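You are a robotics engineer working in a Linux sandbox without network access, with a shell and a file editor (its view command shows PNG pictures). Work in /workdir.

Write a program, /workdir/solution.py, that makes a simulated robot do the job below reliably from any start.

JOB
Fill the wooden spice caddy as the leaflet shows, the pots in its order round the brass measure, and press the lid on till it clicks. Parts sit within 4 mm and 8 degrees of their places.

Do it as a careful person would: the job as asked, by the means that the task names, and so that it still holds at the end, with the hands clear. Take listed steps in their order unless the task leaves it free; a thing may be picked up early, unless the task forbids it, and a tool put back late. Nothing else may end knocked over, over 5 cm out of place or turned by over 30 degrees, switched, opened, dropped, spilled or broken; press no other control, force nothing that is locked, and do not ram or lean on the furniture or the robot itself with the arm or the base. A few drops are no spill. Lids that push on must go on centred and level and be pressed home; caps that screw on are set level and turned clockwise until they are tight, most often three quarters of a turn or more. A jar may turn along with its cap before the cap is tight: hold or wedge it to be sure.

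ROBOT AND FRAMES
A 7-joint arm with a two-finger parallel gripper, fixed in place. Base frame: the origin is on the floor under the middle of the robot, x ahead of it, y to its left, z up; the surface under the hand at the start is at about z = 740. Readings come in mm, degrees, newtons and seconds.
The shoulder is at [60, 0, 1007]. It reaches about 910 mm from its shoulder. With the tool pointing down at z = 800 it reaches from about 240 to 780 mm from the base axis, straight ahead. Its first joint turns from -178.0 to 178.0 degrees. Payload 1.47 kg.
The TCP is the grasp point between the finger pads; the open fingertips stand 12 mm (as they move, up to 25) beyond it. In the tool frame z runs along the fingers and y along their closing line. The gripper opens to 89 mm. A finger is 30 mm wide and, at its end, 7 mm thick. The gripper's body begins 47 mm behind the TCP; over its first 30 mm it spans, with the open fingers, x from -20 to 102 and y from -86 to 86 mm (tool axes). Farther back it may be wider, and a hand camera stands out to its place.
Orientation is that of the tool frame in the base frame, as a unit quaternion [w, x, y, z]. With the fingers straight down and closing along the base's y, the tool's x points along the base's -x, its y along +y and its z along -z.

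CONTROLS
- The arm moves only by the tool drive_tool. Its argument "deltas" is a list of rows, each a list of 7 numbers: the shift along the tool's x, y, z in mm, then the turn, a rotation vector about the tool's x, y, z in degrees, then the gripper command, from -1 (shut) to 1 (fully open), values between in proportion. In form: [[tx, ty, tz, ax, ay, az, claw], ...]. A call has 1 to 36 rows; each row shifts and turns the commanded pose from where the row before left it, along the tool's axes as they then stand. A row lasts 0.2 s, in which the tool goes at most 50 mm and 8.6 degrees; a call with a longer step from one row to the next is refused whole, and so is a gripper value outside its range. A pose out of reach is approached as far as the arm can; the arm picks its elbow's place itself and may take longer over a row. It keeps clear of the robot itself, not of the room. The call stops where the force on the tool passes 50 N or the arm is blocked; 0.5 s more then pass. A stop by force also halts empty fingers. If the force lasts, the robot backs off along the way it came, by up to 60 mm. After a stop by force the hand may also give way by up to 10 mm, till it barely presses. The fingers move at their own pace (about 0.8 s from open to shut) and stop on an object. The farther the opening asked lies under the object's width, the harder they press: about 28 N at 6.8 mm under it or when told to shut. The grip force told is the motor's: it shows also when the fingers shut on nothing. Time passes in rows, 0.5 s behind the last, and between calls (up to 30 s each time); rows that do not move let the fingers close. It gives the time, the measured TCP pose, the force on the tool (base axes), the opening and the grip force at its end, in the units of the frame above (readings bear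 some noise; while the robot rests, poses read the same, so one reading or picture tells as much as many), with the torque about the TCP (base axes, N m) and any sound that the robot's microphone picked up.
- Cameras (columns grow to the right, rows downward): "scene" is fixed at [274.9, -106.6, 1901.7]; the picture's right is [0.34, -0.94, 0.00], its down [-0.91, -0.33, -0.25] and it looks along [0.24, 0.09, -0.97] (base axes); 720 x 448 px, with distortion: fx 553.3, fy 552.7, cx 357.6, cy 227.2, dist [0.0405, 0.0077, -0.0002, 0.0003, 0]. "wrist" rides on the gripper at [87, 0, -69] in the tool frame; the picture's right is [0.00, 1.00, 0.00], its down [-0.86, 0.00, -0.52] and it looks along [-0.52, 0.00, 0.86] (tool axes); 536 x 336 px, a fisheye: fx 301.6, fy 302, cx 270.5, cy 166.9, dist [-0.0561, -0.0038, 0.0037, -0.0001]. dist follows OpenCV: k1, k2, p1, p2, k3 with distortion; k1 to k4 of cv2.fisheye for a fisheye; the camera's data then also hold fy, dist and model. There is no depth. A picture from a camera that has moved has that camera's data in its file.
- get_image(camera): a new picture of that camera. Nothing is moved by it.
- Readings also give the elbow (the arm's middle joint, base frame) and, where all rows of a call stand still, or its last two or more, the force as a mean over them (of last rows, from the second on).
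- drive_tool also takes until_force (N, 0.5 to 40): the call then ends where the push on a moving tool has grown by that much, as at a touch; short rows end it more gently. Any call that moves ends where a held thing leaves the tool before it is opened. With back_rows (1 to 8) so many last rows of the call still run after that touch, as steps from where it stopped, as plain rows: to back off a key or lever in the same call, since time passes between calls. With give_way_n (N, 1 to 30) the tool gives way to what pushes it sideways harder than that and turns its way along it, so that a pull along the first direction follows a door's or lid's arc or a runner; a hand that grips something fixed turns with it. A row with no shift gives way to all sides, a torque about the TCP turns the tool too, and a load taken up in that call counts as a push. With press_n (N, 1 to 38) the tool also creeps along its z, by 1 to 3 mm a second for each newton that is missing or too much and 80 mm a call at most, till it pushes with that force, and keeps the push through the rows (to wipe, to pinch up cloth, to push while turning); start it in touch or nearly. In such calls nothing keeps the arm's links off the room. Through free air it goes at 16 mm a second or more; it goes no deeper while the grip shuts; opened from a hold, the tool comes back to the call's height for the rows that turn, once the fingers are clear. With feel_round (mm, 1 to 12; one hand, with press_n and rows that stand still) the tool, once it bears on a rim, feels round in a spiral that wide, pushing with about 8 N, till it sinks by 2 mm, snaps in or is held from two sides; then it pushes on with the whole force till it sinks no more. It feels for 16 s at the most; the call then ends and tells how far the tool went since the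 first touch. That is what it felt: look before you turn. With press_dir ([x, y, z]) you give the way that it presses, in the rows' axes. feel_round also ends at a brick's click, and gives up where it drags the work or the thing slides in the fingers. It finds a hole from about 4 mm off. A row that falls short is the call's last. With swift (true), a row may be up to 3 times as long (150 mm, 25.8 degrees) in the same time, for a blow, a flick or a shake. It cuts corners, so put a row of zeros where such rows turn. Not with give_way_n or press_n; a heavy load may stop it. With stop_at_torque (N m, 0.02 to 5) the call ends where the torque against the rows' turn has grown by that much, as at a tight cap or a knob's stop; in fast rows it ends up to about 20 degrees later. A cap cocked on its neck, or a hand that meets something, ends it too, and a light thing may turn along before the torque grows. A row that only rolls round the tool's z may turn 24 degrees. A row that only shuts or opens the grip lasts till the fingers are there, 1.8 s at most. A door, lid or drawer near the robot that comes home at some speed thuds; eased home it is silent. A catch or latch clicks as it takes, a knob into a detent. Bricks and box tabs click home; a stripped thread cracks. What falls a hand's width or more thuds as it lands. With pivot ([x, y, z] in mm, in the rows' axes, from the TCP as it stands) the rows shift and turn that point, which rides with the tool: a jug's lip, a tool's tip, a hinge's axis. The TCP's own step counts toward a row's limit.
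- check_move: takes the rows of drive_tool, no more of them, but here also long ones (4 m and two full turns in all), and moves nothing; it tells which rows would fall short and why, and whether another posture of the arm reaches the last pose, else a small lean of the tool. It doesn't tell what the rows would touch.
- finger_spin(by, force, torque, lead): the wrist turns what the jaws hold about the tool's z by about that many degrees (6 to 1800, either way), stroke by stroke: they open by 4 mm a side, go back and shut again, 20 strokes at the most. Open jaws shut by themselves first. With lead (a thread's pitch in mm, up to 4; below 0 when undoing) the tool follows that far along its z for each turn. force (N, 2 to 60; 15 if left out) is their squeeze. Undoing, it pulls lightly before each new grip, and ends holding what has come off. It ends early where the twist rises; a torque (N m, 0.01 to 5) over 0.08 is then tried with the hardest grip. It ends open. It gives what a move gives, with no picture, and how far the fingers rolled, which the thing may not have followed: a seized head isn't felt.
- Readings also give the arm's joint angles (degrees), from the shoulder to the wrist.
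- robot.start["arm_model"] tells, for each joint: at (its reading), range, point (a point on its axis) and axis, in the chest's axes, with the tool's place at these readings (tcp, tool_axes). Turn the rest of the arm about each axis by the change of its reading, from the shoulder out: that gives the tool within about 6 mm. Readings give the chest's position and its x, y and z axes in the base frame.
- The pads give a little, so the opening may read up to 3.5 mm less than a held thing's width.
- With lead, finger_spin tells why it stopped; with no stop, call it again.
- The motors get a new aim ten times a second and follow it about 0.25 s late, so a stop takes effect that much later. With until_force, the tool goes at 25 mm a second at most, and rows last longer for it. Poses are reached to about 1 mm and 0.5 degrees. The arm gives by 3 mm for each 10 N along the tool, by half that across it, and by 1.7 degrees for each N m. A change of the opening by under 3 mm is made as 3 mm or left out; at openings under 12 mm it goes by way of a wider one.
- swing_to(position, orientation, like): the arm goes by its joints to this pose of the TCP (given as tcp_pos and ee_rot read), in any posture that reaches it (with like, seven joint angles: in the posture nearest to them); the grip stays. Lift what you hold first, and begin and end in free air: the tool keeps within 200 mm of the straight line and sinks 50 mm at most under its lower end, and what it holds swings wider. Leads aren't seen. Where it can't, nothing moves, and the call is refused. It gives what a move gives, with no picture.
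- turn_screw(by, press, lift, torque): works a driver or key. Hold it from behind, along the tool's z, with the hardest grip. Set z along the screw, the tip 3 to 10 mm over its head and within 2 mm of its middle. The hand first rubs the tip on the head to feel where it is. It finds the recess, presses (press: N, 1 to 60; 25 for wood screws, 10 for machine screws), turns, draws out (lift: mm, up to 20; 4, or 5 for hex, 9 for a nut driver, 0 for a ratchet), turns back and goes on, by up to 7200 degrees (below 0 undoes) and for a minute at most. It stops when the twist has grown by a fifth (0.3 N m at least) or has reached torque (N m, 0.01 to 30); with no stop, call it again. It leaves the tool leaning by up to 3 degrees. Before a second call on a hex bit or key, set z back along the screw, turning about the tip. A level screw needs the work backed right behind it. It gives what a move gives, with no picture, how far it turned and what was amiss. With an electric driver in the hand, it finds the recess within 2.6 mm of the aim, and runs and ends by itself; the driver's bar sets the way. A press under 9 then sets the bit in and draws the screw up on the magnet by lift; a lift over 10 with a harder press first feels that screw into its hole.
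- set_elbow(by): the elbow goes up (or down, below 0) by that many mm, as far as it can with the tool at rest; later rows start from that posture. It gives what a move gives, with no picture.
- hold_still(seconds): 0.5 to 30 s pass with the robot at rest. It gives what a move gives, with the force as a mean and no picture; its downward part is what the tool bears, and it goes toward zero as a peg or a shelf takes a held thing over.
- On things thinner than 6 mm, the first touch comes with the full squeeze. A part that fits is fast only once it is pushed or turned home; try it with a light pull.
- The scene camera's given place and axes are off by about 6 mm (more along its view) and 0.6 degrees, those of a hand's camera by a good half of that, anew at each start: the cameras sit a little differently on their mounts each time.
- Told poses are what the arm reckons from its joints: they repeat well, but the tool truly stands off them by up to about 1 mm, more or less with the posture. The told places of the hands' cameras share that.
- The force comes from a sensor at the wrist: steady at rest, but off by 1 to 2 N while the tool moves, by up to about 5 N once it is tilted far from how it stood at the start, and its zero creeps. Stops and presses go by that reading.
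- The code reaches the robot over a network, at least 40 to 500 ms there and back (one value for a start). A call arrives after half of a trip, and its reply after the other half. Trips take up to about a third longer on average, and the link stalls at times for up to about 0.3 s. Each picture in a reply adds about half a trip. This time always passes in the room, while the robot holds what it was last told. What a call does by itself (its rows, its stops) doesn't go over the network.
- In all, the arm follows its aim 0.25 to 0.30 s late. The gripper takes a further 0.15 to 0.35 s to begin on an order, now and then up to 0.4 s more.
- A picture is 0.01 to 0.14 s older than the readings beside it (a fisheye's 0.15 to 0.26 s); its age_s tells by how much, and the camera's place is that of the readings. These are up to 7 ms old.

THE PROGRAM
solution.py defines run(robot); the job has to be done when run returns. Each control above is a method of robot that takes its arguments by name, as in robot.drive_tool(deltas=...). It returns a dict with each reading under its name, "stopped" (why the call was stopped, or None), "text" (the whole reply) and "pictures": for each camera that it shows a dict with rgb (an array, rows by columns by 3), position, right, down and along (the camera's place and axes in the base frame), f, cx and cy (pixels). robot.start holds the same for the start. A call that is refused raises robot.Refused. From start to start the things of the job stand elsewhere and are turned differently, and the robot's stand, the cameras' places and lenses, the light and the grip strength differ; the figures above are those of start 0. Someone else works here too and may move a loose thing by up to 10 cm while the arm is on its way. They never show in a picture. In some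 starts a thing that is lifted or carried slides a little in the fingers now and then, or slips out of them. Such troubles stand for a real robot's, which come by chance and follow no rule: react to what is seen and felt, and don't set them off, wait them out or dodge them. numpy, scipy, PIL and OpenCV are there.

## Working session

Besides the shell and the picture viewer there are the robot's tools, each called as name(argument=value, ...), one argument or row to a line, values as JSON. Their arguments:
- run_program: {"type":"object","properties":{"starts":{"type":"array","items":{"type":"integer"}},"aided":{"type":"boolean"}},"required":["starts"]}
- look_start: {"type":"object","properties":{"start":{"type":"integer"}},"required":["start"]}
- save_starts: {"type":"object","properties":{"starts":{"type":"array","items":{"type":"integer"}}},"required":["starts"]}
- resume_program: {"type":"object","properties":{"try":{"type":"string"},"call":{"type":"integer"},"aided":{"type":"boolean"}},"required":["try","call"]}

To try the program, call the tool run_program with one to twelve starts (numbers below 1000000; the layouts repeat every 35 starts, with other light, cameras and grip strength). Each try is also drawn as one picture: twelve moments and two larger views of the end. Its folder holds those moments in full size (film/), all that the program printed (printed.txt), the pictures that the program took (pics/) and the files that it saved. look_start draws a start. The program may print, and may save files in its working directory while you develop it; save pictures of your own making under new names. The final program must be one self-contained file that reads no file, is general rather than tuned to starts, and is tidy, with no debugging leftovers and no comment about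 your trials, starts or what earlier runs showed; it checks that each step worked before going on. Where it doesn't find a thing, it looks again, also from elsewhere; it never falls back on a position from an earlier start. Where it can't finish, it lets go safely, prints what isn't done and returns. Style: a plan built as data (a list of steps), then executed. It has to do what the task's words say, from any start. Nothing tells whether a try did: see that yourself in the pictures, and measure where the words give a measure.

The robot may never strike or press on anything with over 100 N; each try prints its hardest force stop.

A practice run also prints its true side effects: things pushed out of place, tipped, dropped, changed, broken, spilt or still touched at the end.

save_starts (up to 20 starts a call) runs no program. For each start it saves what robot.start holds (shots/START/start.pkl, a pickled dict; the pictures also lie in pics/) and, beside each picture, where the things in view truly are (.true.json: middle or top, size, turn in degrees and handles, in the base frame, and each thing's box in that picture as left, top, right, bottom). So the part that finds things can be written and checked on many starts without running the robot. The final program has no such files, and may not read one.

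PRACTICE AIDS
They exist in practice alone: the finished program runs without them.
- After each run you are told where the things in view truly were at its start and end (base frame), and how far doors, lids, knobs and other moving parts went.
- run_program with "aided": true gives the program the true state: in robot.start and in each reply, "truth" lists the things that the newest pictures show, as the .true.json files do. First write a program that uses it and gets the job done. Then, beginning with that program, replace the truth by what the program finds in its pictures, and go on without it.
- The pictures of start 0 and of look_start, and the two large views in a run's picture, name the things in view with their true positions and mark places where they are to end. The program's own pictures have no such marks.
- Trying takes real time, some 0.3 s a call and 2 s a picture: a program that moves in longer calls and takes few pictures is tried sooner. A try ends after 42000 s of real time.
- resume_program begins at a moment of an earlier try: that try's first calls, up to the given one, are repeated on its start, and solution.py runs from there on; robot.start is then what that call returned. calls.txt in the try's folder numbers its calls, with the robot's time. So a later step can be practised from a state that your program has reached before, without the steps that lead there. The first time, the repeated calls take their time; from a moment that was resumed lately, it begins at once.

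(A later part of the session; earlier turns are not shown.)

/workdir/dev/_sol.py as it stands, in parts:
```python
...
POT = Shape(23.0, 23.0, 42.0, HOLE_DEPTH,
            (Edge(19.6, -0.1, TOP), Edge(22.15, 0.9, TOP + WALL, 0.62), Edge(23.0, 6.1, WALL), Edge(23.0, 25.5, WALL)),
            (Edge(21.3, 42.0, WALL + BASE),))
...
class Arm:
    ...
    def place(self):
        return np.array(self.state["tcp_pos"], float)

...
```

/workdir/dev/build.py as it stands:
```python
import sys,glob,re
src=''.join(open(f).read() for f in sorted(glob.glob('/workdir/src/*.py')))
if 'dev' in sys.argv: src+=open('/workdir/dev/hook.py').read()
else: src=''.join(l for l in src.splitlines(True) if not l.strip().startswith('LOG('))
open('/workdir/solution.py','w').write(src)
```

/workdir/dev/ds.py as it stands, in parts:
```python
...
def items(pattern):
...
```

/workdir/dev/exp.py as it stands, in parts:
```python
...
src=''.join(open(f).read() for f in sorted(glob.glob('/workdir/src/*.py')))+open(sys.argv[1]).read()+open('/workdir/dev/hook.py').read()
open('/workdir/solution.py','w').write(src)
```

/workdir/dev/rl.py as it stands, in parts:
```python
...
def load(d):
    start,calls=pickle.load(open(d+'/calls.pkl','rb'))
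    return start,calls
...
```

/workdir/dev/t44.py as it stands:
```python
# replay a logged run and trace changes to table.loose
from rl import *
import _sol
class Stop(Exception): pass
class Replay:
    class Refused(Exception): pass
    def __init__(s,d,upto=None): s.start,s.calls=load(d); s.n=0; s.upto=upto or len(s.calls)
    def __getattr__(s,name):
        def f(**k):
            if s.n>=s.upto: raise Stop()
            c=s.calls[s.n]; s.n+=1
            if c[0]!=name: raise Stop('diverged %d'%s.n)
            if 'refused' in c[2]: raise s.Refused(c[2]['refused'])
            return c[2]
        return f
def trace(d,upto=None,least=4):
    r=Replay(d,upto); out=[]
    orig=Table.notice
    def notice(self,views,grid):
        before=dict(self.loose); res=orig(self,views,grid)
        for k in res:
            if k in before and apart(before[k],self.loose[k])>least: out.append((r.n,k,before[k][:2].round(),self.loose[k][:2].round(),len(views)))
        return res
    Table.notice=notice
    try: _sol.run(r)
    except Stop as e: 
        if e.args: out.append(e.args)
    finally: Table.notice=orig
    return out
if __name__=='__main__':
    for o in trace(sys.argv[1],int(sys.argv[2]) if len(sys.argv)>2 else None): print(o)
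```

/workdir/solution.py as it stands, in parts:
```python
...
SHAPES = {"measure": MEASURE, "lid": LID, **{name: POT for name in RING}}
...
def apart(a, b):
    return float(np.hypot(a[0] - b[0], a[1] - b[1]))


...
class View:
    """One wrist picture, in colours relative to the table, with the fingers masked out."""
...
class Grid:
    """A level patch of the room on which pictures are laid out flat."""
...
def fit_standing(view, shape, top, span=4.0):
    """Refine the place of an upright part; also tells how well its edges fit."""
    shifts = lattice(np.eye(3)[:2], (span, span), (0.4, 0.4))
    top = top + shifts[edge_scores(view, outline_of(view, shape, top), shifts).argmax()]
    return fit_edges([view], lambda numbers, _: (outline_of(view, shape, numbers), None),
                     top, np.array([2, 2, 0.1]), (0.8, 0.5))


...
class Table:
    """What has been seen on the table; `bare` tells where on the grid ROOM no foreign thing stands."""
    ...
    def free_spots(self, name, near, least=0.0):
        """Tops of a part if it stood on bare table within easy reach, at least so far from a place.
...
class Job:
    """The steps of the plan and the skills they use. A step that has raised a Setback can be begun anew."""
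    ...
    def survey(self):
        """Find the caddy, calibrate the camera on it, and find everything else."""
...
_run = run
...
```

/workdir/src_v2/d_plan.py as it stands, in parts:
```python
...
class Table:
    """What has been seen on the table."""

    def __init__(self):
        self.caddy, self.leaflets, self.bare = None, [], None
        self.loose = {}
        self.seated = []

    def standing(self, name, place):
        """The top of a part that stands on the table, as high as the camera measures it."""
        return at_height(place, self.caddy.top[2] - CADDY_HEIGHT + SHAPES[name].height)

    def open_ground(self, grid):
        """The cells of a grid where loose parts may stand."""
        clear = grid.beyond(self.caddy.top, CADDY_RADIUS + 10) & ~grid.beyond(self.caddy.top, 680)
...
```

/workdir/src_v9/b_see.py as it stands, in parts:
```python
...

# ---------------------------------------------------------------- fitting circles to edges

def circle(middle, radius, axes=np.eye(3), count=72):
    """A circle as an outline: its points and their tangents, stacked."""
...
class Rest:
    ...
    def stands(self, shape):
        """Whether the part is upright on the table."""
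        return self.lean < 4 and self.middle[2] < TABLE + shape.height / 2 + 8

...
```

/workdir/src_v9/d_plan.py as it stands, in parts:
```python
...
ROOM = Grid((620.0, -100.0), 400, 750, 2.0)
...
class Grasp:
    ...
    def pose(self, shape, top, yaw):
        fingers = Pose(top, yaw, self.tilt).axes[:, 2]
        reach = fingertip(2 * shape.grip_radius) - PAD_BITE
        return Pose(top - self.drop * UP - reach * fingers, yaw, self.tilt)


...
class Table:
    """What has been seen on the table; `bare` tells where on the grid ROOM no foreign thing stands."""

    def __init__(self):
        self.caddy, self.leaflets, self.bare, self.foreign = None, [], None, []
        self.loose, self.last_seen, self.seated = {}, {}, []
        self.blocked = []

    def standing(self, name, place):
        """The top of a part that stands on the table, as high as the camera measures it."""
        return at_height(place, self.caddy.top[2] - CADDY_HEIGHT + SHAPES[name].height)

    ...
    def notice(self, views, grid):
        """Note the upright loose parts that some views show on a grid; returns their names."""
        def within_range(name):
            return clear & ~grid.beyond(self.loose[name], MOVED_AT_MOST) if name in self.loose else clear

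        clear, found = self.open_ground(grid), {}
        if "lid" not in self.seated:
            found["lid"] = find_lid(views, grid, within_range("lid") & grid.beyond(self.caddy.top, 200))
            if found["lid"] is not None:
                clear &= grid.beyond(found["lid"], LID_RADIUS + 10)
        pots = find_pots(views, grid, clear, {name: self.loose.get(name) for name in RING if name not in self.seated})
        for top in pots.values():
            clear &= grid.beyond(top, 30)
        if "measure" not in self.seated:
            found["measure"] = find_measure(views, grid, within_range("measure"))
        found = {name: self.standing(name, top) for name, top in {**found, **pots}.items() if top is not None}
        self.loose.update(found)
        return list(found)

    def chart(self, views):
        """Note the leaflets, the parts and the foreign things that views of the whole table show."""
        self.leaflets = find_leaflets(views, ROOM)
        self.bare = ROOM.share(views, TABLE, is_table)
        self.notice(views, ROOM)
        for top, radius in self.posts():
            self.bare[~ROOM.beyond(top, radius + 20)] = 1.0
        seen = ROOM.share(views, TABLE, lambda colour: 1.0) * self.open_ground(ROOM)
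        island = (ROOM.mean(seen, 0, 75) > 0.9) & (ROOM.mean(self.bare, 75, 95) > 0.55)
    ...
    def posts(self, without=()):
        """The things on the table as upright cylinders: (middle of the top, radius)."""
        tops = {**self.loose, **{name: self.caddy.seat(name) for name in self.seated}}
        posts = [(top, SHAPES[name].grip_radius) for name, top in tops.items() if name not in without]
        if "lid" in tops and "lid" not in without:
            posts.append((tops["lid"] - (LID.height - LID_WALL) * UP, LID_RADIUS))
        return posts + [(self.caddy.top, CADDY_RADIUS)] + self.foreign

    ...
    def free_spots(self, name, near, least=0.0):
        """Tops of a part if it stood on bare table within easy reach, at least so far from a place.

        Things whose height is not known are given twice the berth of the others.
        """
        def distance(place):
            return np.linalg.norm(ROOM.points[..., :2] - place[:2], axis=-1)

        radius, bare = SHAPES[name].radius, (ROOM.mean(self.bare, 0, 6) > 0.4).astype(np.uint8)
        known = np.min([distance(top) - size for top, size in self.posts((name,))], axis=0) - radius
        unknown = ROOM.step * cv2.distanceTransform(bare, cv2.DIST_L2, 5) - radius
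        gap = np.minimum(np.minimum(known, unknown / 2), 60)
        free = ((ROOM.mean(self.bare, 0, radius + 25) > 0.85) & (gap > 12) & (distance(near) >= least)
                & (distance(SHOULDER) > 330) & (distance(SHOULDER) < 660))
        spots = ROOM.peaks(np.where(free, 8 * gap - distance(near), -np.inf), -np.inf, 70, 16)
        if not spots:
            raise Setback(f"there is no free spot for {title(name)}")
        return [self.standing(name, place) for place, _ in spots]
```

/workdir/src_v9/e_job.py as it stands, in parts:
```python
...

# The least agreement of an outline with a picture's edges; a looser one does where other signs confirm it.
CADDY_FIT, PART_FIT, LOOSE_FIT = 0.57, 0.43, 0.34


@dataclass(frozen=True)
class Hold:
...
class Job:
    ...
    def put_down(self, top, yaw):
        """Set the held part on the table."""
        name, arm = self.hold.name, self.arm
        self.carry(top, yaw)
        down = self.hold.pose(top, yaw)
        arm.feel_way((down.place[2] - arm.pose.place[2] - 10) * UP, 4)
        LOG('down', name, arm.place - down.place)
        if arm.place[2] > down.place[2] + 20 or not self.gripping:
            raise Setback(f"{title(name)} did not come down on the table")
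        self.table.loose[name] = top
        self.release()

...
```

View /workdir/viz/a.png

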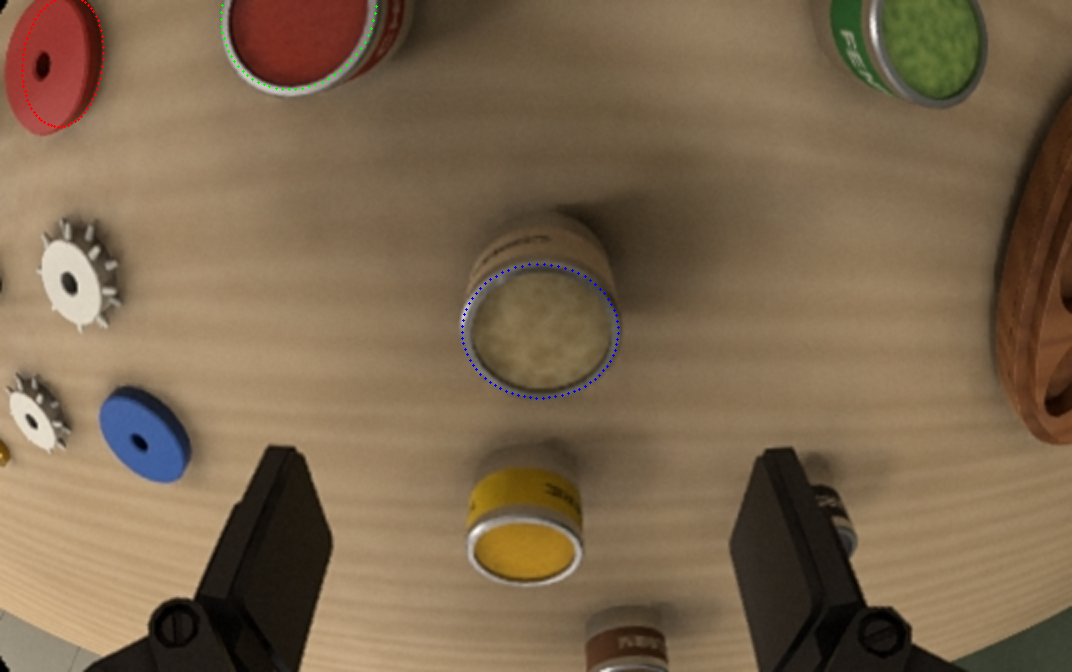

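```bash
cd /workdir && nproc && free -g | head -2 && for p in $(ls runs | cut -d_ -f1 | sort -u); do n=$(ls runs/${p}_*/calls.pkl 2>/dev/null | wc -l); t=$(ls -d runs/${p}_* | wc -l); echo -n "$p:$n/$t "; done; echo; cat dev/t42.py | head -40; grep -n "def fit_standing" -B1 -A22 src/b_see.py
```

```text
2
               total        used        free      shared  buff/cache   available
Mem:               3           0           3           0           0           3
002:0/1 004:0/1 005:0/1 006:0/1 007:0/12 008:1/1 009:1/1 010:1/1 011:1/1 012:1/1 013:6/6 014:6/6 015:1/1 016:2/2 017:10/10 018:8/8 019:10/10 020:6/6 021:8/8 022:6/6 023:0/12 024:0/12 025:0/11 026:1/1 027:3/3 028:3/3 029:6/6 030:4/4 031:0/12 032:0/12 033:3/3 034:3/3 035:0/12 036:0/12 037:2/2 
# distance of the chosen spots from things that are not bare table, over all stages of the job
from t41 import *
ORDER=('measure','beige','black','green','white','brown','red','yellow','lid')
G=[];none=0;few=0
for n in T:
    t=tab(n); taken=ROOM.mean(t.bare,0,6)<0.25
    for top,r in t.posts()[:11]: taken&=ROOM.beyond(top,r+60)
    D=cv2.distanceTransform((~taken).astype(np.uint8),cv2.DIST_L2,5)*2
    for k in ORDER:
        try:
            S=t.free_spots(k,t.loose[k]); few+=len(S)<4
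            G.append((k=='lid',D[ROOM.cell(S[0])]-SHAPES[k].radius,min(D[ROOM.cell(s)] for s in S[:4])-SHAPES[k].radius,min(D[ROOM.cell(s)] for s in S)-SHAPES[k].radius,apart(S[0],t.loose[k]),min(apart(S[0],p)-r for p,r in t.posts((k,)))-SHAPES[k].radius))
        except Setback: none+=1; print('none',n,k)
        t.loose.pop(k); t.seated.append(k)
G=np.array(G); print('none',none,'few',few)
for lid in (0,1): print('lid' if lid else 'pots','\n',np.percentile(G[G[:,0]==lid][:,1:],[0,2,10,50,100],axis=0).round().T)
405-
406:def fit_standing(view, shape, top, span=4.0):
407-    """Refine the place of an upright part; also tells how well its edges fit."""
408-    shifts = lattice(np.eye(3)[:2], (span, span), (0.4, 0.4))
409-    top = top + shifts[edge_scores(view, outline_of(view, shape, top), shifts).argmax()]
410-    return fit_edges([view], lambda numbers, _: (outline_of(view, shape, numbers), None),
411-                     top, np.array([2, 2, 0.1]), (0.8, 0.5))
412-
413-
414-def fit_held(view, shape, top, lean, span=8.0):
415-    """Find a held part near a place and a lean about the fingers' closing line."""
416-    closing = view.tool_axes[:, 1]
417-    sight = unit(top - view.place)
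418-    shifts = lattice([sight, np.cross(sight, closing), closing], (span, span, 0.6), (1.5, 0.5, 0.6))
419-    unlikely = abs(shifts) @ [0.012, 0.012, 0.002]
420-
421-    def model(numbers, _):
422-        return outline_of(view, shape, numbers[:3], spin(numbers[3] * closing)), None
423-
424-    options = []
425-    for angle in lean + np.arange(-1.5 * span, 1.5 * span + 1, 1.5 if shape is LID else 3.0):
426-        scores = edge_scores(view, model(np.r_[top, angle], 0)[0], shifts) - unlikely - 0.002 * abs(angle - lean)
427-        options.append((scores.max(), *(top + shifts[scores.argmax()]), angle))
428-    numbers, support = fit_edges([view], model, np.array(max(options)[1:]), np.array([2, 2, 2, 3]), (0.8, 0.5, 0.5))
```

```bash
cd /workdir/dev && cat > t46.py <<'EOF'
# replay logged runs with their own code; list re-locations of known parts with the edge fits at both places
import sys,glob,pickle,os,types,io,contextlib
os.environ['OMP_NUM_THREADS']='1'; os.environ['OPENBLAS_NUM_THREADS']='1'
import numpy as np, cv2
cv2.setNumThreads(1)
class Stop(BaseException): pass
class Replay:
    class Refused(Exception): pass
    def __init__(s,d): s.start,s.calls=pickle.load(open(d+'/calls.pkl','rb')); s.n=0
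    def __getattr__(s,name):
        def f(**k):
            if s.n>=len(s.calls): raise Stop()
            c=s.calls[s.n]; s.n+=1
            if c[0]!=name: raise Stop('diverged %d'%s.n)
            if 'refused' in c[2]: raise s.Refused(c[2]['refused'])
            return c[2]
        return f
def go(d):
    m=types.ModuleType('m'); sys.modules['m']=m; exec(open(d+'/solution.py').read(),m.__dict__)
    if not hasattr(m,'Table') or not hasattr(m.Table,'notice'): return
    r=Replay(d); ev=[]; grips=[]
    m.LOG=lambda *a: grips.append((r.n,a[1],a[3])) if a[0]=='gripped' else None
    orig=m.Table.notice
    def notice(self,views,grid):
        before=dict(self.loose); res=orig(self,views,grid)
        for k in res:
            if k in before and m.apart(before[k],self.loose[k])>10:
                f=lambda p:max(m.fit_standing(v,m.SHAPES[k],p)[1] for v in views)
                ev.append((r.n,k,before[k],self.loose[k],len(views),f(before[k]),f(self.loose[k])))
        return res
    m.Table.notice=notice
    note=''
    try:
        with contextlib.redirect_stdout(io.StringIO()): m._run(r)
    except Stop as e: note=str(e.args)
    print('==',os.path.basename(d),note,flush=True)
    for n,k,a,b,nv,fa,fb in ev:
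        g=next((p for n2,k2,p in grips if k2==k and n2>=n),None)
        v='?' if g is None else 'NEW' if m.apart(g,b)<min(12,m.apart(g,a)) else 'OLD' if m.apart(g,a)<12 else 'neither'
        print('  #%d %s %s -> %s d=%.0f views %d old %.2f new %.2f  later at %s'%(n,k,a[:2].round(),b[:2].round(),m.apart(a,b),nv,fa,fb,v),flush=True)
for d in sys.argv[1:]:
    try: go(d)
    except Exception as e: print('ERR',d,repr(e),flush=True)
EOF
ls -d ../runs/{019,020,021,022,027,028,029,030,033,034,037}_* > /tmp/all.txt; wc -l /tmp/all.txt
(sed -n '1~2p' /tmp/all.txt | xargs python3 t46.py > /tmp/r1.txt 2>&1 &) ; sed -n '2~2p' /tmp/all.txt | xargs timeout 560 python3 t46.py > /tmp/r2.txt 2>&1; cat /tmp/r1.txt /tmp/r2.txt | cut -c1-160
```

```text
54 /tmp/all.txt
== 019_start0 ('diverged 138',)
== 019_start11 ('diverged 138',)
== 019_start2 ('diverged 78',)
== 019_start5 ('diverged 86',)
  #43 beige [658. 338.] -> [587. 354.] d=73 views 1 old 0.03 new 0.68  later at NEW
== 019_start8 ('diverged 46',)
ERR ../runs/020_start0 IndexError('list index out of range')
ERR ../runs/020_start4 IndexError('list index out of range')
ERR ../runs/020_start6 IndexError('list index out of range')
== 021_start1 
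== 021_start19 
== 021_start30 
== 021_start33 
== 022_start13 
== 019_start10 ('diverged 143',)
  #43 beige [663. 265.] -> [617. 222.] d=63 views 1 old 0.03 new 0.70  later at NEW
== 019_start12 ('diverged 121',)
  #28 measure [ 441. -149.] -> [ 400. -165.] d=44 views 1 old 0.03 new 0.22  later at neither
== 019_start4 ('diverged 61',)
== 019_start6 ('diverged 31',)
== 019_start9 ('diverged 154',)
ERR ../runs/020_start2 IndexError('list index out of range')
ERR ../runs/020_start5 IndexError('list index out of range')
ERR ../runs/020_start8 IndexError('list index out of range')
== 021_start16 
== 021_start25 
  #128 beige [639. 172.] -> [716. 158.] d=78 views 1 old 0.02 new 0.68  later at NEW
== 021_start32 
== 021_start34 
  #57 lid [ 518. -356.] -> [ 538. -444.] d=90 views 2 old 0.00 new 0.85  later at NEW
== 022_start16 
  #75 green [588. 233.] -> [667. 178.] d=96 views 1 old 0.02 new 0.78  later at NEW
```

```bash
cd /workdir && python3 - <<'EOF'
p='src/d_plan.py'; s=open(p).read()
old='''        found = {name: self.standing(name, top) for name, top in {**found, **pots}.items() if top is not None}
        self.loose.update(found)
        return list(found)
'''
new='''        found = {name: self.standing(name, top) for name, top in {**found, **pots}.items() if top is not None}
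        self.loose.update({name: top for name, top in found.items() if self.is_news(name, top, views)})
        return [name for name, top in found.items() if apart(top, self.loose[name]) < 10]

    def is_news(self, name, top, views):
        """Whether a part has no known place yet, or its edges show that it has moved to this one."""
        def fit(place):
            return max(fit_standing(view, SHAPES[name], place)[1] for view in views)

        known = self.loose.get(name)
        return known is None or apart(top, known) > 3 and fit(top) > max(fit(known), LOOSE_FIT)
'''
assert old in s; s=s.replace(old,new)
old='''        known = np.min([distance(top) - size for top, size in self.posts((name,))], axis=0) - radius
'''
new='''        posts = self.posts((name,)) + [(pose.place, 2 * POT.radius) for pose in self.blocked]
        known = np.min([distance(top) - size for top, size in posts], axis=0) - radius
'''
assert old in s; s=s.replace(old,new)
old='''    """What has been seen on the table; `bare` tells where on the grid ROOM no foreign thing stands."""
'''
new='''    """What has been seen on the table.

    `bare` tells where on the grid ROOM no foreign thing stands, and `blocked` lists the poses
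    on the way to which the hand has met something.
    """
'''
assert old in s; s=s.replace(old,new)
open(p,'w').write(s)

p='src/e_job.py'; s=open(p).read()
fits='''# The least agreement of an outline with a picture's edges; a looser one does where other signs confirm it.
CADDY_FIT, PART_FIT, LOOSE_FIT = 0.57, 0.43, 0.34


'''
assert fits in s; s=s.replace(fits,'')
old='''        if arm.place[2] > down.place[2] + 20 or not self.gripping:
'''
new=old+'''            self.table.blocked.append(down)
'''
assert old in s; s=s.replace(old,new)
open(p,'w').write(s)

p='src/b_see.py'; s=open(p).read()
old='''# ---------------------------------------------------------------- fitting circles to edges

'''
assert old in s; s=s.replace(old,old+fits)
open(p,'w').write(s)
EOF
head -8 src/e_job.py; cat /tmp/r1.txt | tail -22 | cut -c1-150; pgrep -f t46 | wc -l
```

```text
# ---------------------------------------------------------------- doing the job

@dataclass(frozen=True)
class Hold:
    """A part in the fingers: its width, its top in the tool frame, and the tool's tilt for setting it down."""
    name: str
    width: float
    top: np.ndarray
== 019_start0 ('diverged 138',)
== 019_start11 ('diverged 138',)
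== 019_start2 ('diverged 78',)
== 019_start5 ('diverged 86',)
  #43 beige [658. 338.] -> [587. 354.] d=73 views 1 old 0.03 new 0.68  later at NEW
== 019_start8 ('diverged 46',)
ERR ../runs/020_start0 IndexError('list index out of range')
ERR ../runs/020_start4 IndexError('list index out of range')
ERR ../runs/020_start6 IndexError('list index out of range')
== 021_start1 
== 021_start19 
== 021_start30 
== 021_start33 
== 022_start13 
== 022_start19 
  #149 white [740. 142.] -> [674. 208.] d=93 views 2 old 0.51 new 0.27  later at OLD
  #184 white [674. 208.] -> [741. 141.] d=94 views 1 old 0.00 new 0.63  later at NEW
== 022_start27 
  #80 white [610. 301.] -> [604. 336.] d=36 views 1 old 0.74 new 0.23  later at OLD
  #98 white [604. 336.] -> [610. 301.] d=35 views 2 old 0.03 new 0.55  later at NEW
== 027_start13 
== 027_start22 
2
```

```bash
cd /workdir && pkill -f t46.py; python3 dev/build.py dev && cd dev && timeout 500 python3 t44.py ../runs/037_start4209 84
```

```text
('diverged 70',)
```

run_program(
  starts=[4209,4204],
)

```text
start 4209: the program ran to its end; ended at 376 s after 203 calls; force stops 0; side effects: none; picture: runs/038_start4209/film.png
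truly, at the start (base frame, mm): round wooden spice caddy middle [636.0, -326.0, 757.0], turned -82.0 degrees; yellow turmeric pot middle [521.0, -11.0, 761.0], turned -74.0 degrees; red chilli pot middle [715.0, 37.0, 761.0], turned -89.0 degrees; white salt pot middle [876.0, -49.0, 761.0], turned -127.0 degrees; green fennel pot middle [714.0, -133.0, 761.0], turned -26.0 degrees; black mustard pot middle [500.0, -137.0, 761.0], turned -48.0 degrees; beige coriander pot middle [619.0, -21.0, 761.0], turned 46.0 degrees; brown cumin pot middle [394.0, -62.0, 761.0], turned -31.0 degrees; brass measure middle [454.0, -383.0, 760.0], turned 154.0 degrees; wooden window lid middle [588.0, -628.0, 777.0], turned 10.0 degrees; blue guide ring middle [545.0, 180.0, 745.0], turned -134.0 degrees; white studded wheel middle [555.0, 270.0, 747.0], turned 107.0 degrees; white studded wheel middle [635.0, 180.0, 747.0], turned 141.0 degrees; docker axle middle [605.0, 380.0, 848.0], turned -90.0 degrees; black spacer middle [640.0, 270.0, 745.0], turned 158.0 degrees
truly, at the end (base frame, mm): round wooden spice caddy middle [636.0, -326.0, 757.0], turned -82.0 degrees; yellow turmeric pot middle [563.0, -335.0, 781.0], turned -141.0 degrees; red chilli pot middle [599.0, -387.0, 781.0], turned -128.0 degrees; white salt pot middle [660.0, -392.0, 781.0], turned -92.0 degrees; green fennel pot middle [704.0, -347.0, 781.0], turned -58.0 degrees; black mustard pot middle [695.0, -286.0, 781.0], turned -55.0 degrees; beige coriander pot middle [641.0, -254.0, 781.0], turned 24.0 degrees; brown cumin pot middle [583.0, -275.0, 781.0], turned -38.0 degrees; brass measure middle [635.0, -325.0, 780.0], turned 169.0 degrees; wooden window lid middle [636.0, -326.0, 804.0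], turned 31.0 degrees; spice caddy leaflet middle [877.0, -326.0, 873.0], turned -91.0 degrees
The caddy is filled and its lid has clicked home.

start 4204: the program ran to its end; ended at 370 s after 208 calls; force stops 0; side effects: none; picture: runs/038_start4204/film.png
truly, at the start (base frame, mm): round wooden spice caddy middle [675.0, 20.0, 757.0], turned -90.0 degrees; yellow turmeric pot middle [641.0, 355.0, 761.0], turned -59.0 degrees; red chilli pot middle [446.0, 283.0, 761.0], turned -36.0 degrees; white salt pot middle [822.0, 259.0, 761.0], turned -96.0 degrees; green fennel pot middle [733.0, 176.0, 761.0], turned 6.0 degrees; black mustard pot middle [514.0, 91.0, 761.0], turned -23.0 degrees; beige coriander pot middle [570.0, 224.0, 761.0], turned -178.0 degrees; brown cumin pot middle [731.0, 333.0, 761.0], turned -26.0 degrees; brass measure middle [528.0, -18.0, 760.0], turned -26.0 degrees; wooden window lid middle [601.0, -247.0, 777.0], turned -71.0 degrees
truly, at the end (base frame, mm): round wooden spice caddy middle [675.0, 20.0, 757.0], turned -90.0 degrees; yellow turmeric pot middle [603.0, 19.0, 781.0], turned -14.0 degrees; red chilli pot middle [630.0, -37.0, 781.0], turned -76.0 degrees; white salt pot middle [690.0, -50.0, 781.0], turned -114.0 degrees; green fennel pot middle [739.0, -12.0, 781.0], turned -60.0 degrees; black mustard pot middle [739.0, 51.0, 781.0], turned -35.0 degrees; beige coriander pot middle [690.0, 90.0, 781.0], turned 166.0 degrees; brown cumin pot middle [630.0, 76.0, 781.0], turned -45.0 degrees; brass measure middle [674.0, 19.0, 780.0], turned -22.0 degrees; wooden window lid middle [675.0, 20.0, 804.0], turned -44.0 degrees; spice caddy leaflet middle [915.0, -72.0, 873.0],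 turned -88.0 degrees
check the filling and set the lid on: a move was stopped in row 6: the held thing left the tool
The caddy is filled and its lid has clicked home.
```

```bash
cd /workdir/runs/036_start4204 && python3 - <<'EOF'
import json,glob
for f in sorted(glob.glob('pics/*_wrist.json'))[20:48]:
    j=json.load(open(f)); p=j.get('position') or j
    print(f, [round(x) for x in j['position']], [round(x,2) for x in j['along']])
EOF
ls film
```

```text
pics/075_wrist.json [825, 51, 935] [-0.51, 0.0, -0.86]
pics/082_wrist.json [826, 49, 947] [-0.52, 0.01, -0.86]
pics/084_wrist.json [816, 198, 927] [-0.5, -0.13, -0.85]
pics/091_wrist.json [818, 198, 857] [-0.5, -0.13, -0.85]
pics/097_wrist.json [638, 230, 1068] [0.11, 0.02, -0.99]
pics/099_wrist.json [645, 112, 1069] [0.08, 0.01, -1.0]
pics/101_wrist.json [797, 128, 985] [-0.31, 0.18, -0.93]
pics/104_wrist.json [767, 246, 985] [-0.18, -0.31, -0.93]
pics/106_wrist.json [806, 201, 926] [-0.49, -0.17, -0.86]
pics/112_wrist.json [806, 203, 856] [-0.49, -0.17, -0.85]
pics/115_wrist.json [795, -79, 934] [-0.32, 0.4, -0.86]
pics/122_wrist.json [794, -78, 947] [-0.32, 0.4, -0.86]
pics/125_wrist.json [862, 272, 955] [-0.1, -0.03, -0.99]
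pics/130_wrist.json [864, 273, 884] [-0.1, -0.04, -0.99]
pics/140_wrist.json [592, 265, 1069] [0.08, 0.02, -1.0]
pics/142_wrist.json [603, 149, 1069] [0.04, 0.01, -1.0]
pics/144_wrist.json [761, 176, 985] [-0.33, 0.16, -0.93]
pics/147_wrist.json [722, 290, 985] [-0.16, -0.33, -0.93]
pics/149_wrist.json [766, 240, 926] [-0.49, -0.17, -0.86]
pics/155_wrist.json [767, 241, 857] [-0.49, -0.17, -0.85]
pics/158_wrist.json [777, -50, 936] [-0.51, -0.0, -0.86]
pics/165_wrist.json [776, -50, 947] [-0.51, -0.0, -0.86]
pics/167_wrist.json [792, 364, 940] [-0.32, -0.16, -0.93]
pics/173_wrist.json [794, 363, 870] [-0.32, -0.16, -0.93]
pics/176_wrist.json [698, 85, 947] [-0.36, -0.05, -0.93]
pics/183_wrist.json [700, 85, 961] [-0.36, -0.05, -0.93]
pics/185_wrist.json [515, 333, 928] [-0.42, -0.3, -0.86]
pics/191_wrist.json [517, 334, 858] [-0.42, -0.3, -0.86]
00_0s.png
01_20s.png
02_52s.png
03_71s.png
04_89s.png
05_116s.png
06_142s.png
07_183s.png
08_218s.png
09_257s.png
10_319s.png
11_363s.png
```

View /workdir/runs/036_start4204/film.png

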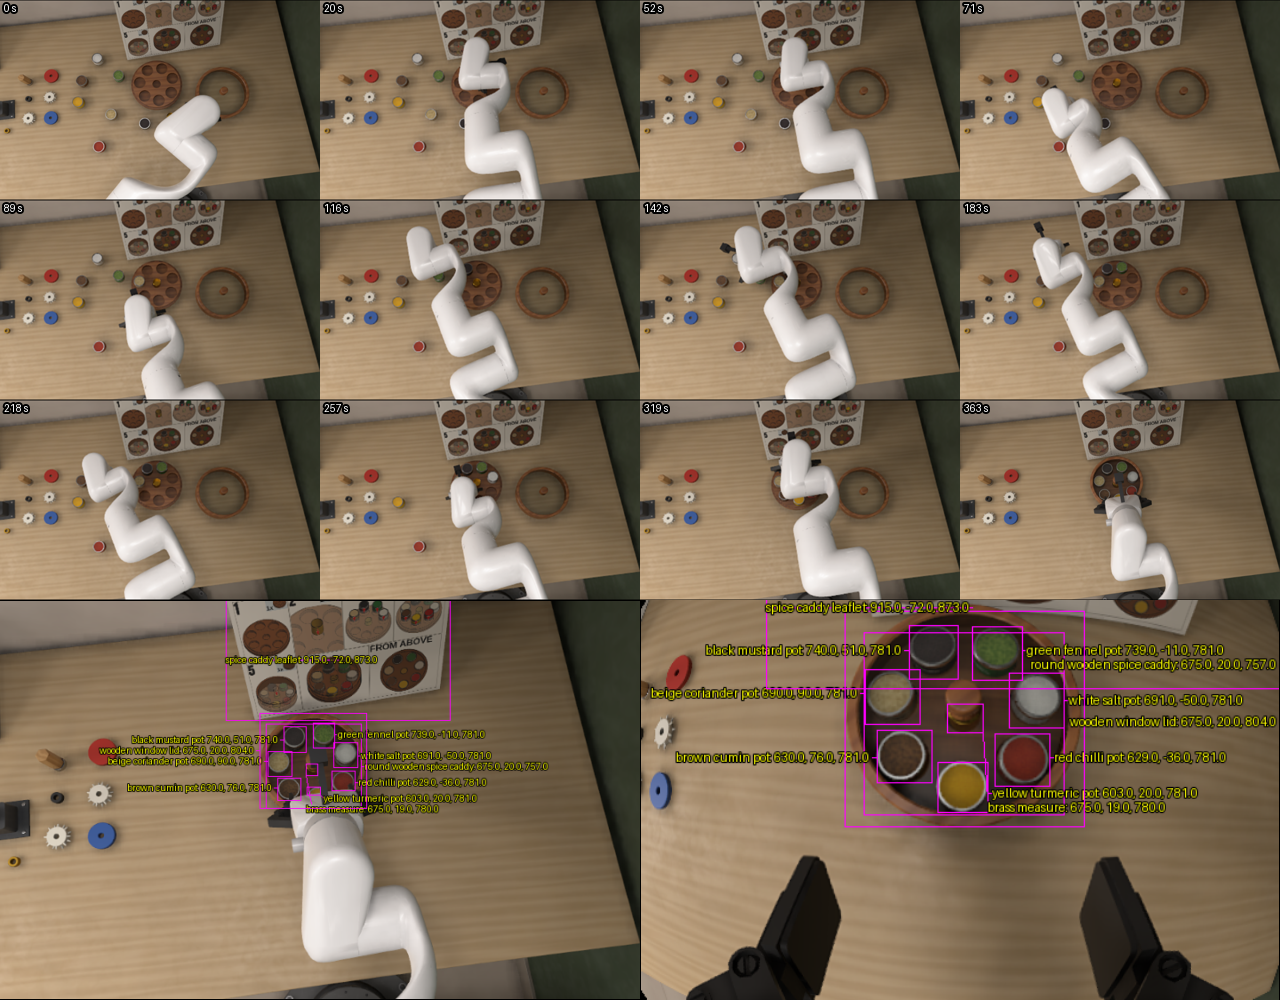

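```bash
cd /workdir/dev && cat > t47.py <<'EOF'
import sys,json,pickle,types,glob,cv2,numpy as np
from PIL import Image
m=types.ModuleType('m'); sys.modules['m']=m; exec(open('../runs/037_start4204/solution.py').read(),m.__dict__)
from t44 import Replay,Stop
m.LOG=lambda *a:None
r=Replay('../runs/037_start4204',30); job=m.Job(r); job.survey(); t=job.table
print({k:v[:2] for k,v in t.loose.items()})
def view(n,w=89):
    j=json.load(open('../runs/036_start4204/pics/%03d_wrist.json'%n)); j['rgb']=np.array(Image.open('../runs/036_start4204/pics/%03d_wrist.png'%n).convert('RGB'))
    return m.View(j,job.camera,w)
print([f[-14:-11] for f in sorted(glob.glob('../runs/036_start4204/pics/*_wrist.json'))][:26])
def step(ns,place,half,st):
    before=dict(t.loose); vs=[view(n) for n in ns]; t.notice(vs,m.Grid(place,half,half,st))
    for k,v in t.loose.items():
        if k not in before or m.apart(v,before[k])>6: print(ns,k,before.get(k),v,[round(max(m.fit_standing(x,m.SHAPES[k],p)[1] for x in vs),2) for p in (before.get(k,v),v)])
for k in ('measure','beige','black'): t.loose.pop(k); t.seated.append(k)
g=t.loose['green']
step([84],g,153,1.); t.loose.pop('green')
step([97,99],g,250,2.)
step([101,104],t.loose['green'],46,1.)
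step([106],g,153,1.); t.loose.pop('green'); t.seated.append('green')
print('spots',[s[:2] for s in t.free_spots('white',t.loose['white'])[:4]])
step([125],t.loose['white'],153,1.)
print({k:v[:2] for k,v in t.loose.items()})
ims=[cv2.imread('../runs/036_start4204/pics/%03d_wrist.png'%n) for n in (125,130,140,142)]
cv2.imwrite('../viz/a.png',np.vstack([np.hstack(ims[:2]),np.hstack(ims[2:])]))
EOF
python3 t47.py
```

```text
{'lid': array([ 602., -246.]), 'measure': array([528., -18.]), 'red': array([448., 282.]), 'black': array([514.,  90.]), 'green': array([734., 176.]), 'white': array([822., 258.]), 'beige': array([570., 222.]), 'brown': array([730., 332.]), 'yellow': array([640., 354.])}
['000', '002', '005', '007', '009', '012', '014', '017', '019', '022', '025', '031', '035', '042', '045', '051', '055', '062', '065', '071', '075', '082', '084', '091', '097', '099']
[97, 99] green None [724.   174.   781.55] [0.7, 0.7]
spots [array([684., 214.]), array([620., 246.]), array([580., 188.]), array([558., 280.])]
{'lid': array([ 602., -246.]), 'red': array([448., 282.]), 'white': array([823., 259.]), 'brown': array([732., 329.]), 'yellow': array([640., 352.])}
```

View /workdir/viz/a.png

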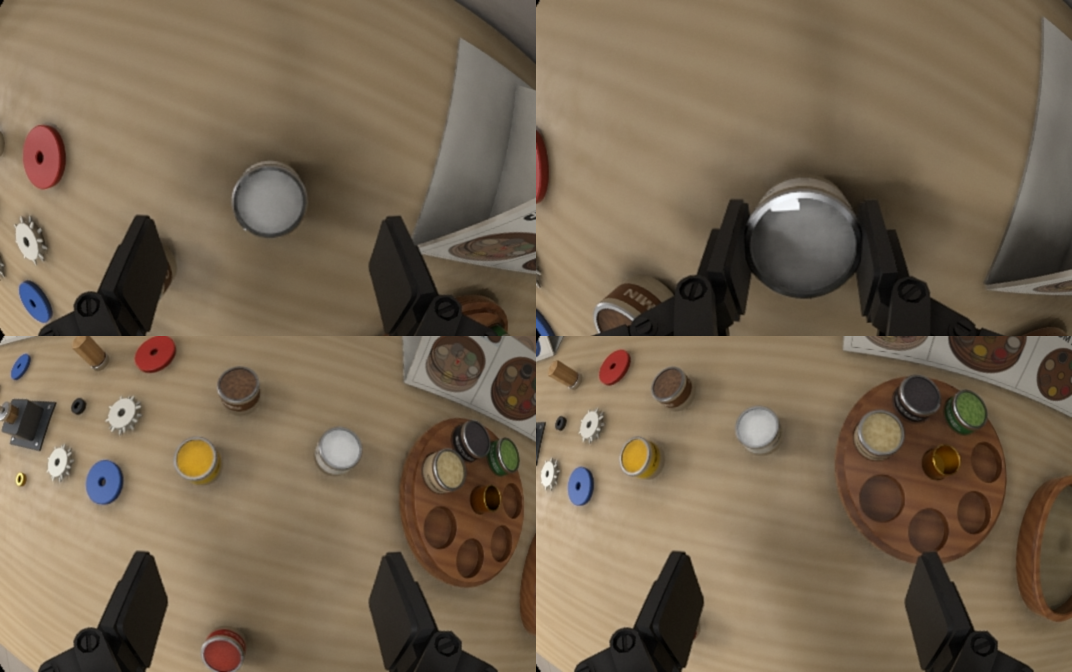

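```bash
cd /workdir/runs/036_start4204 && awk '$2>168 && $2<216' calls.txt; cat ../../dev/ends.py; tail -3 ../../dev/ends.txt
```

```text
101 172.1 s drive_tool
102 172.2 s get_image
103 173.8 s drive_tool
104 174.9 s drive_tool
105 178.7 s drive_tool
106 180.4 s drive_tool
107 180.5 s get_image
108 182.6 s drive_tool
109 184.8 s drive_tool
110 187.7 s drive_tool
111 190.3 s hold_still
112 191.7 s drive_tool
113 193.4 s drive_tool
114 195.4 s drive_tool
115 195.5 s get_image
116 197.1 s drive_tool
117 197.2 s get_image
118 202.1 s drive_tool
119 202.1 s get_image
120 206.4 s drive_tool
121 206.4 s get_image
122 209.6 s drive_tool
123 209.7 s get_image
124 211.3 s drive_tool
125 212.3 s drive_tool
# end truth copied from the run replies: caddy x y yaw | yellow red white green black beige brown measure lid (x y)
import numpy as np,sys
for l in open('/workdir/dev/ends.txt'):
    v=np.array(l.split(),float); c=v[1:3]; yaw=v[3]; P=v[4:].reshape(9,2)-c
    a0=yaw-90+360/7*np.arange(7); H=71.7*np.c_[np.cos(np.radians(a0)),np.sin(np.radians(a0))]
    k=np.linalg.norm(H-P[0],axis=1).argmin()
    e=np.r_[np.linalg.norm(P[:7]-np.roll(H,-k,0),axis=1),np.linalg.norm(P[7:],axis=1)]
    print(int(v[0]),'worst pot %.1f measure %.1f lid %.1f'%(e[:7].max(),e[7],e[8]))tail: cannot open '../../dev/ends.txt' for reading: No such file or directory
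```

```bash
cd /workdir && python3 dev/build.py && cp solution.py solution_v10.py && rm -rf src_v10 && cp -r src src_v10 && md5sum solution.py && grep -c LOG solution.py; python3 -m pyflakes solution.py 2>&1 | head; awk 'length>120' solution.py | wc -l; ls dev/ends.txt; diff solution_v9.py solution.py
```

```text
4b148124fe65668b9f71ad5429d12e2d  solution.py
0
python3.13: No module named pyflakes
0
317a318,321
> # The least agreement of an outline with a picture's edges; a looser one does where other signs confirm it.
> CADDY_FIT, PART_FIT, LOOSE_FIT = 0.57, 0.43, 0.34
> 
> 
945c949,953
<     """What has been seen on the table; `bare` tells where on the grid ROOM no foreign thing stands."""
---
>     """What has been seen on the table.
> 
>     `bare` tells where on the grid ROOM no foreign thing stands, and `blocked` lists the poses
>     on the way to which the hand has met something.
>     """
984,985c992,1001
<         self.loose.update(found)
<         return list(found)
---
>         self.loose.update({name: top for name, top in found.items() if self.is_news(name, top, views)})
>         return [name for name, top in found.items() if apart(top, self.loose[name]) < 10]
> 
>     def is_news(self, name, top, views):
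>         """Whether a part has no known place yet, or its edges show that it has moved to this one."""
>         def fit(place):
>             return max(fit_standing(view, SHAPES[name], place)[1] for view in views)
> 
>         known = self.loose.get(name)
>         return known is None or apart(top, known) > 3 and fit(top) > max(fit(known), LOOSE_FIT)
1148c1164,1165
<         known = np.min([distance(top) - size for top, size in self.posts((name,))], axis=0) - radius
---
>         posts = self.posts((name,)) + [(pose.place, 2 * POT.radius) for pose in self.blocked]
>         known = np.min([distance(top) - size for top, size in posts], axis=0) - radius
1161,1164d1177
< # The least agreement of an outline with a picture's edges; a looser one does where other signs confirm it.
< CADDY_FIT, PART_FIT, LOOSE_FIT = 0.57, 0.43, 0.34
< 
< 
1431a1445
>             self.table.blocked.append(down)
ls: cannot access 'dev/ends.txt': No such file or directory
```

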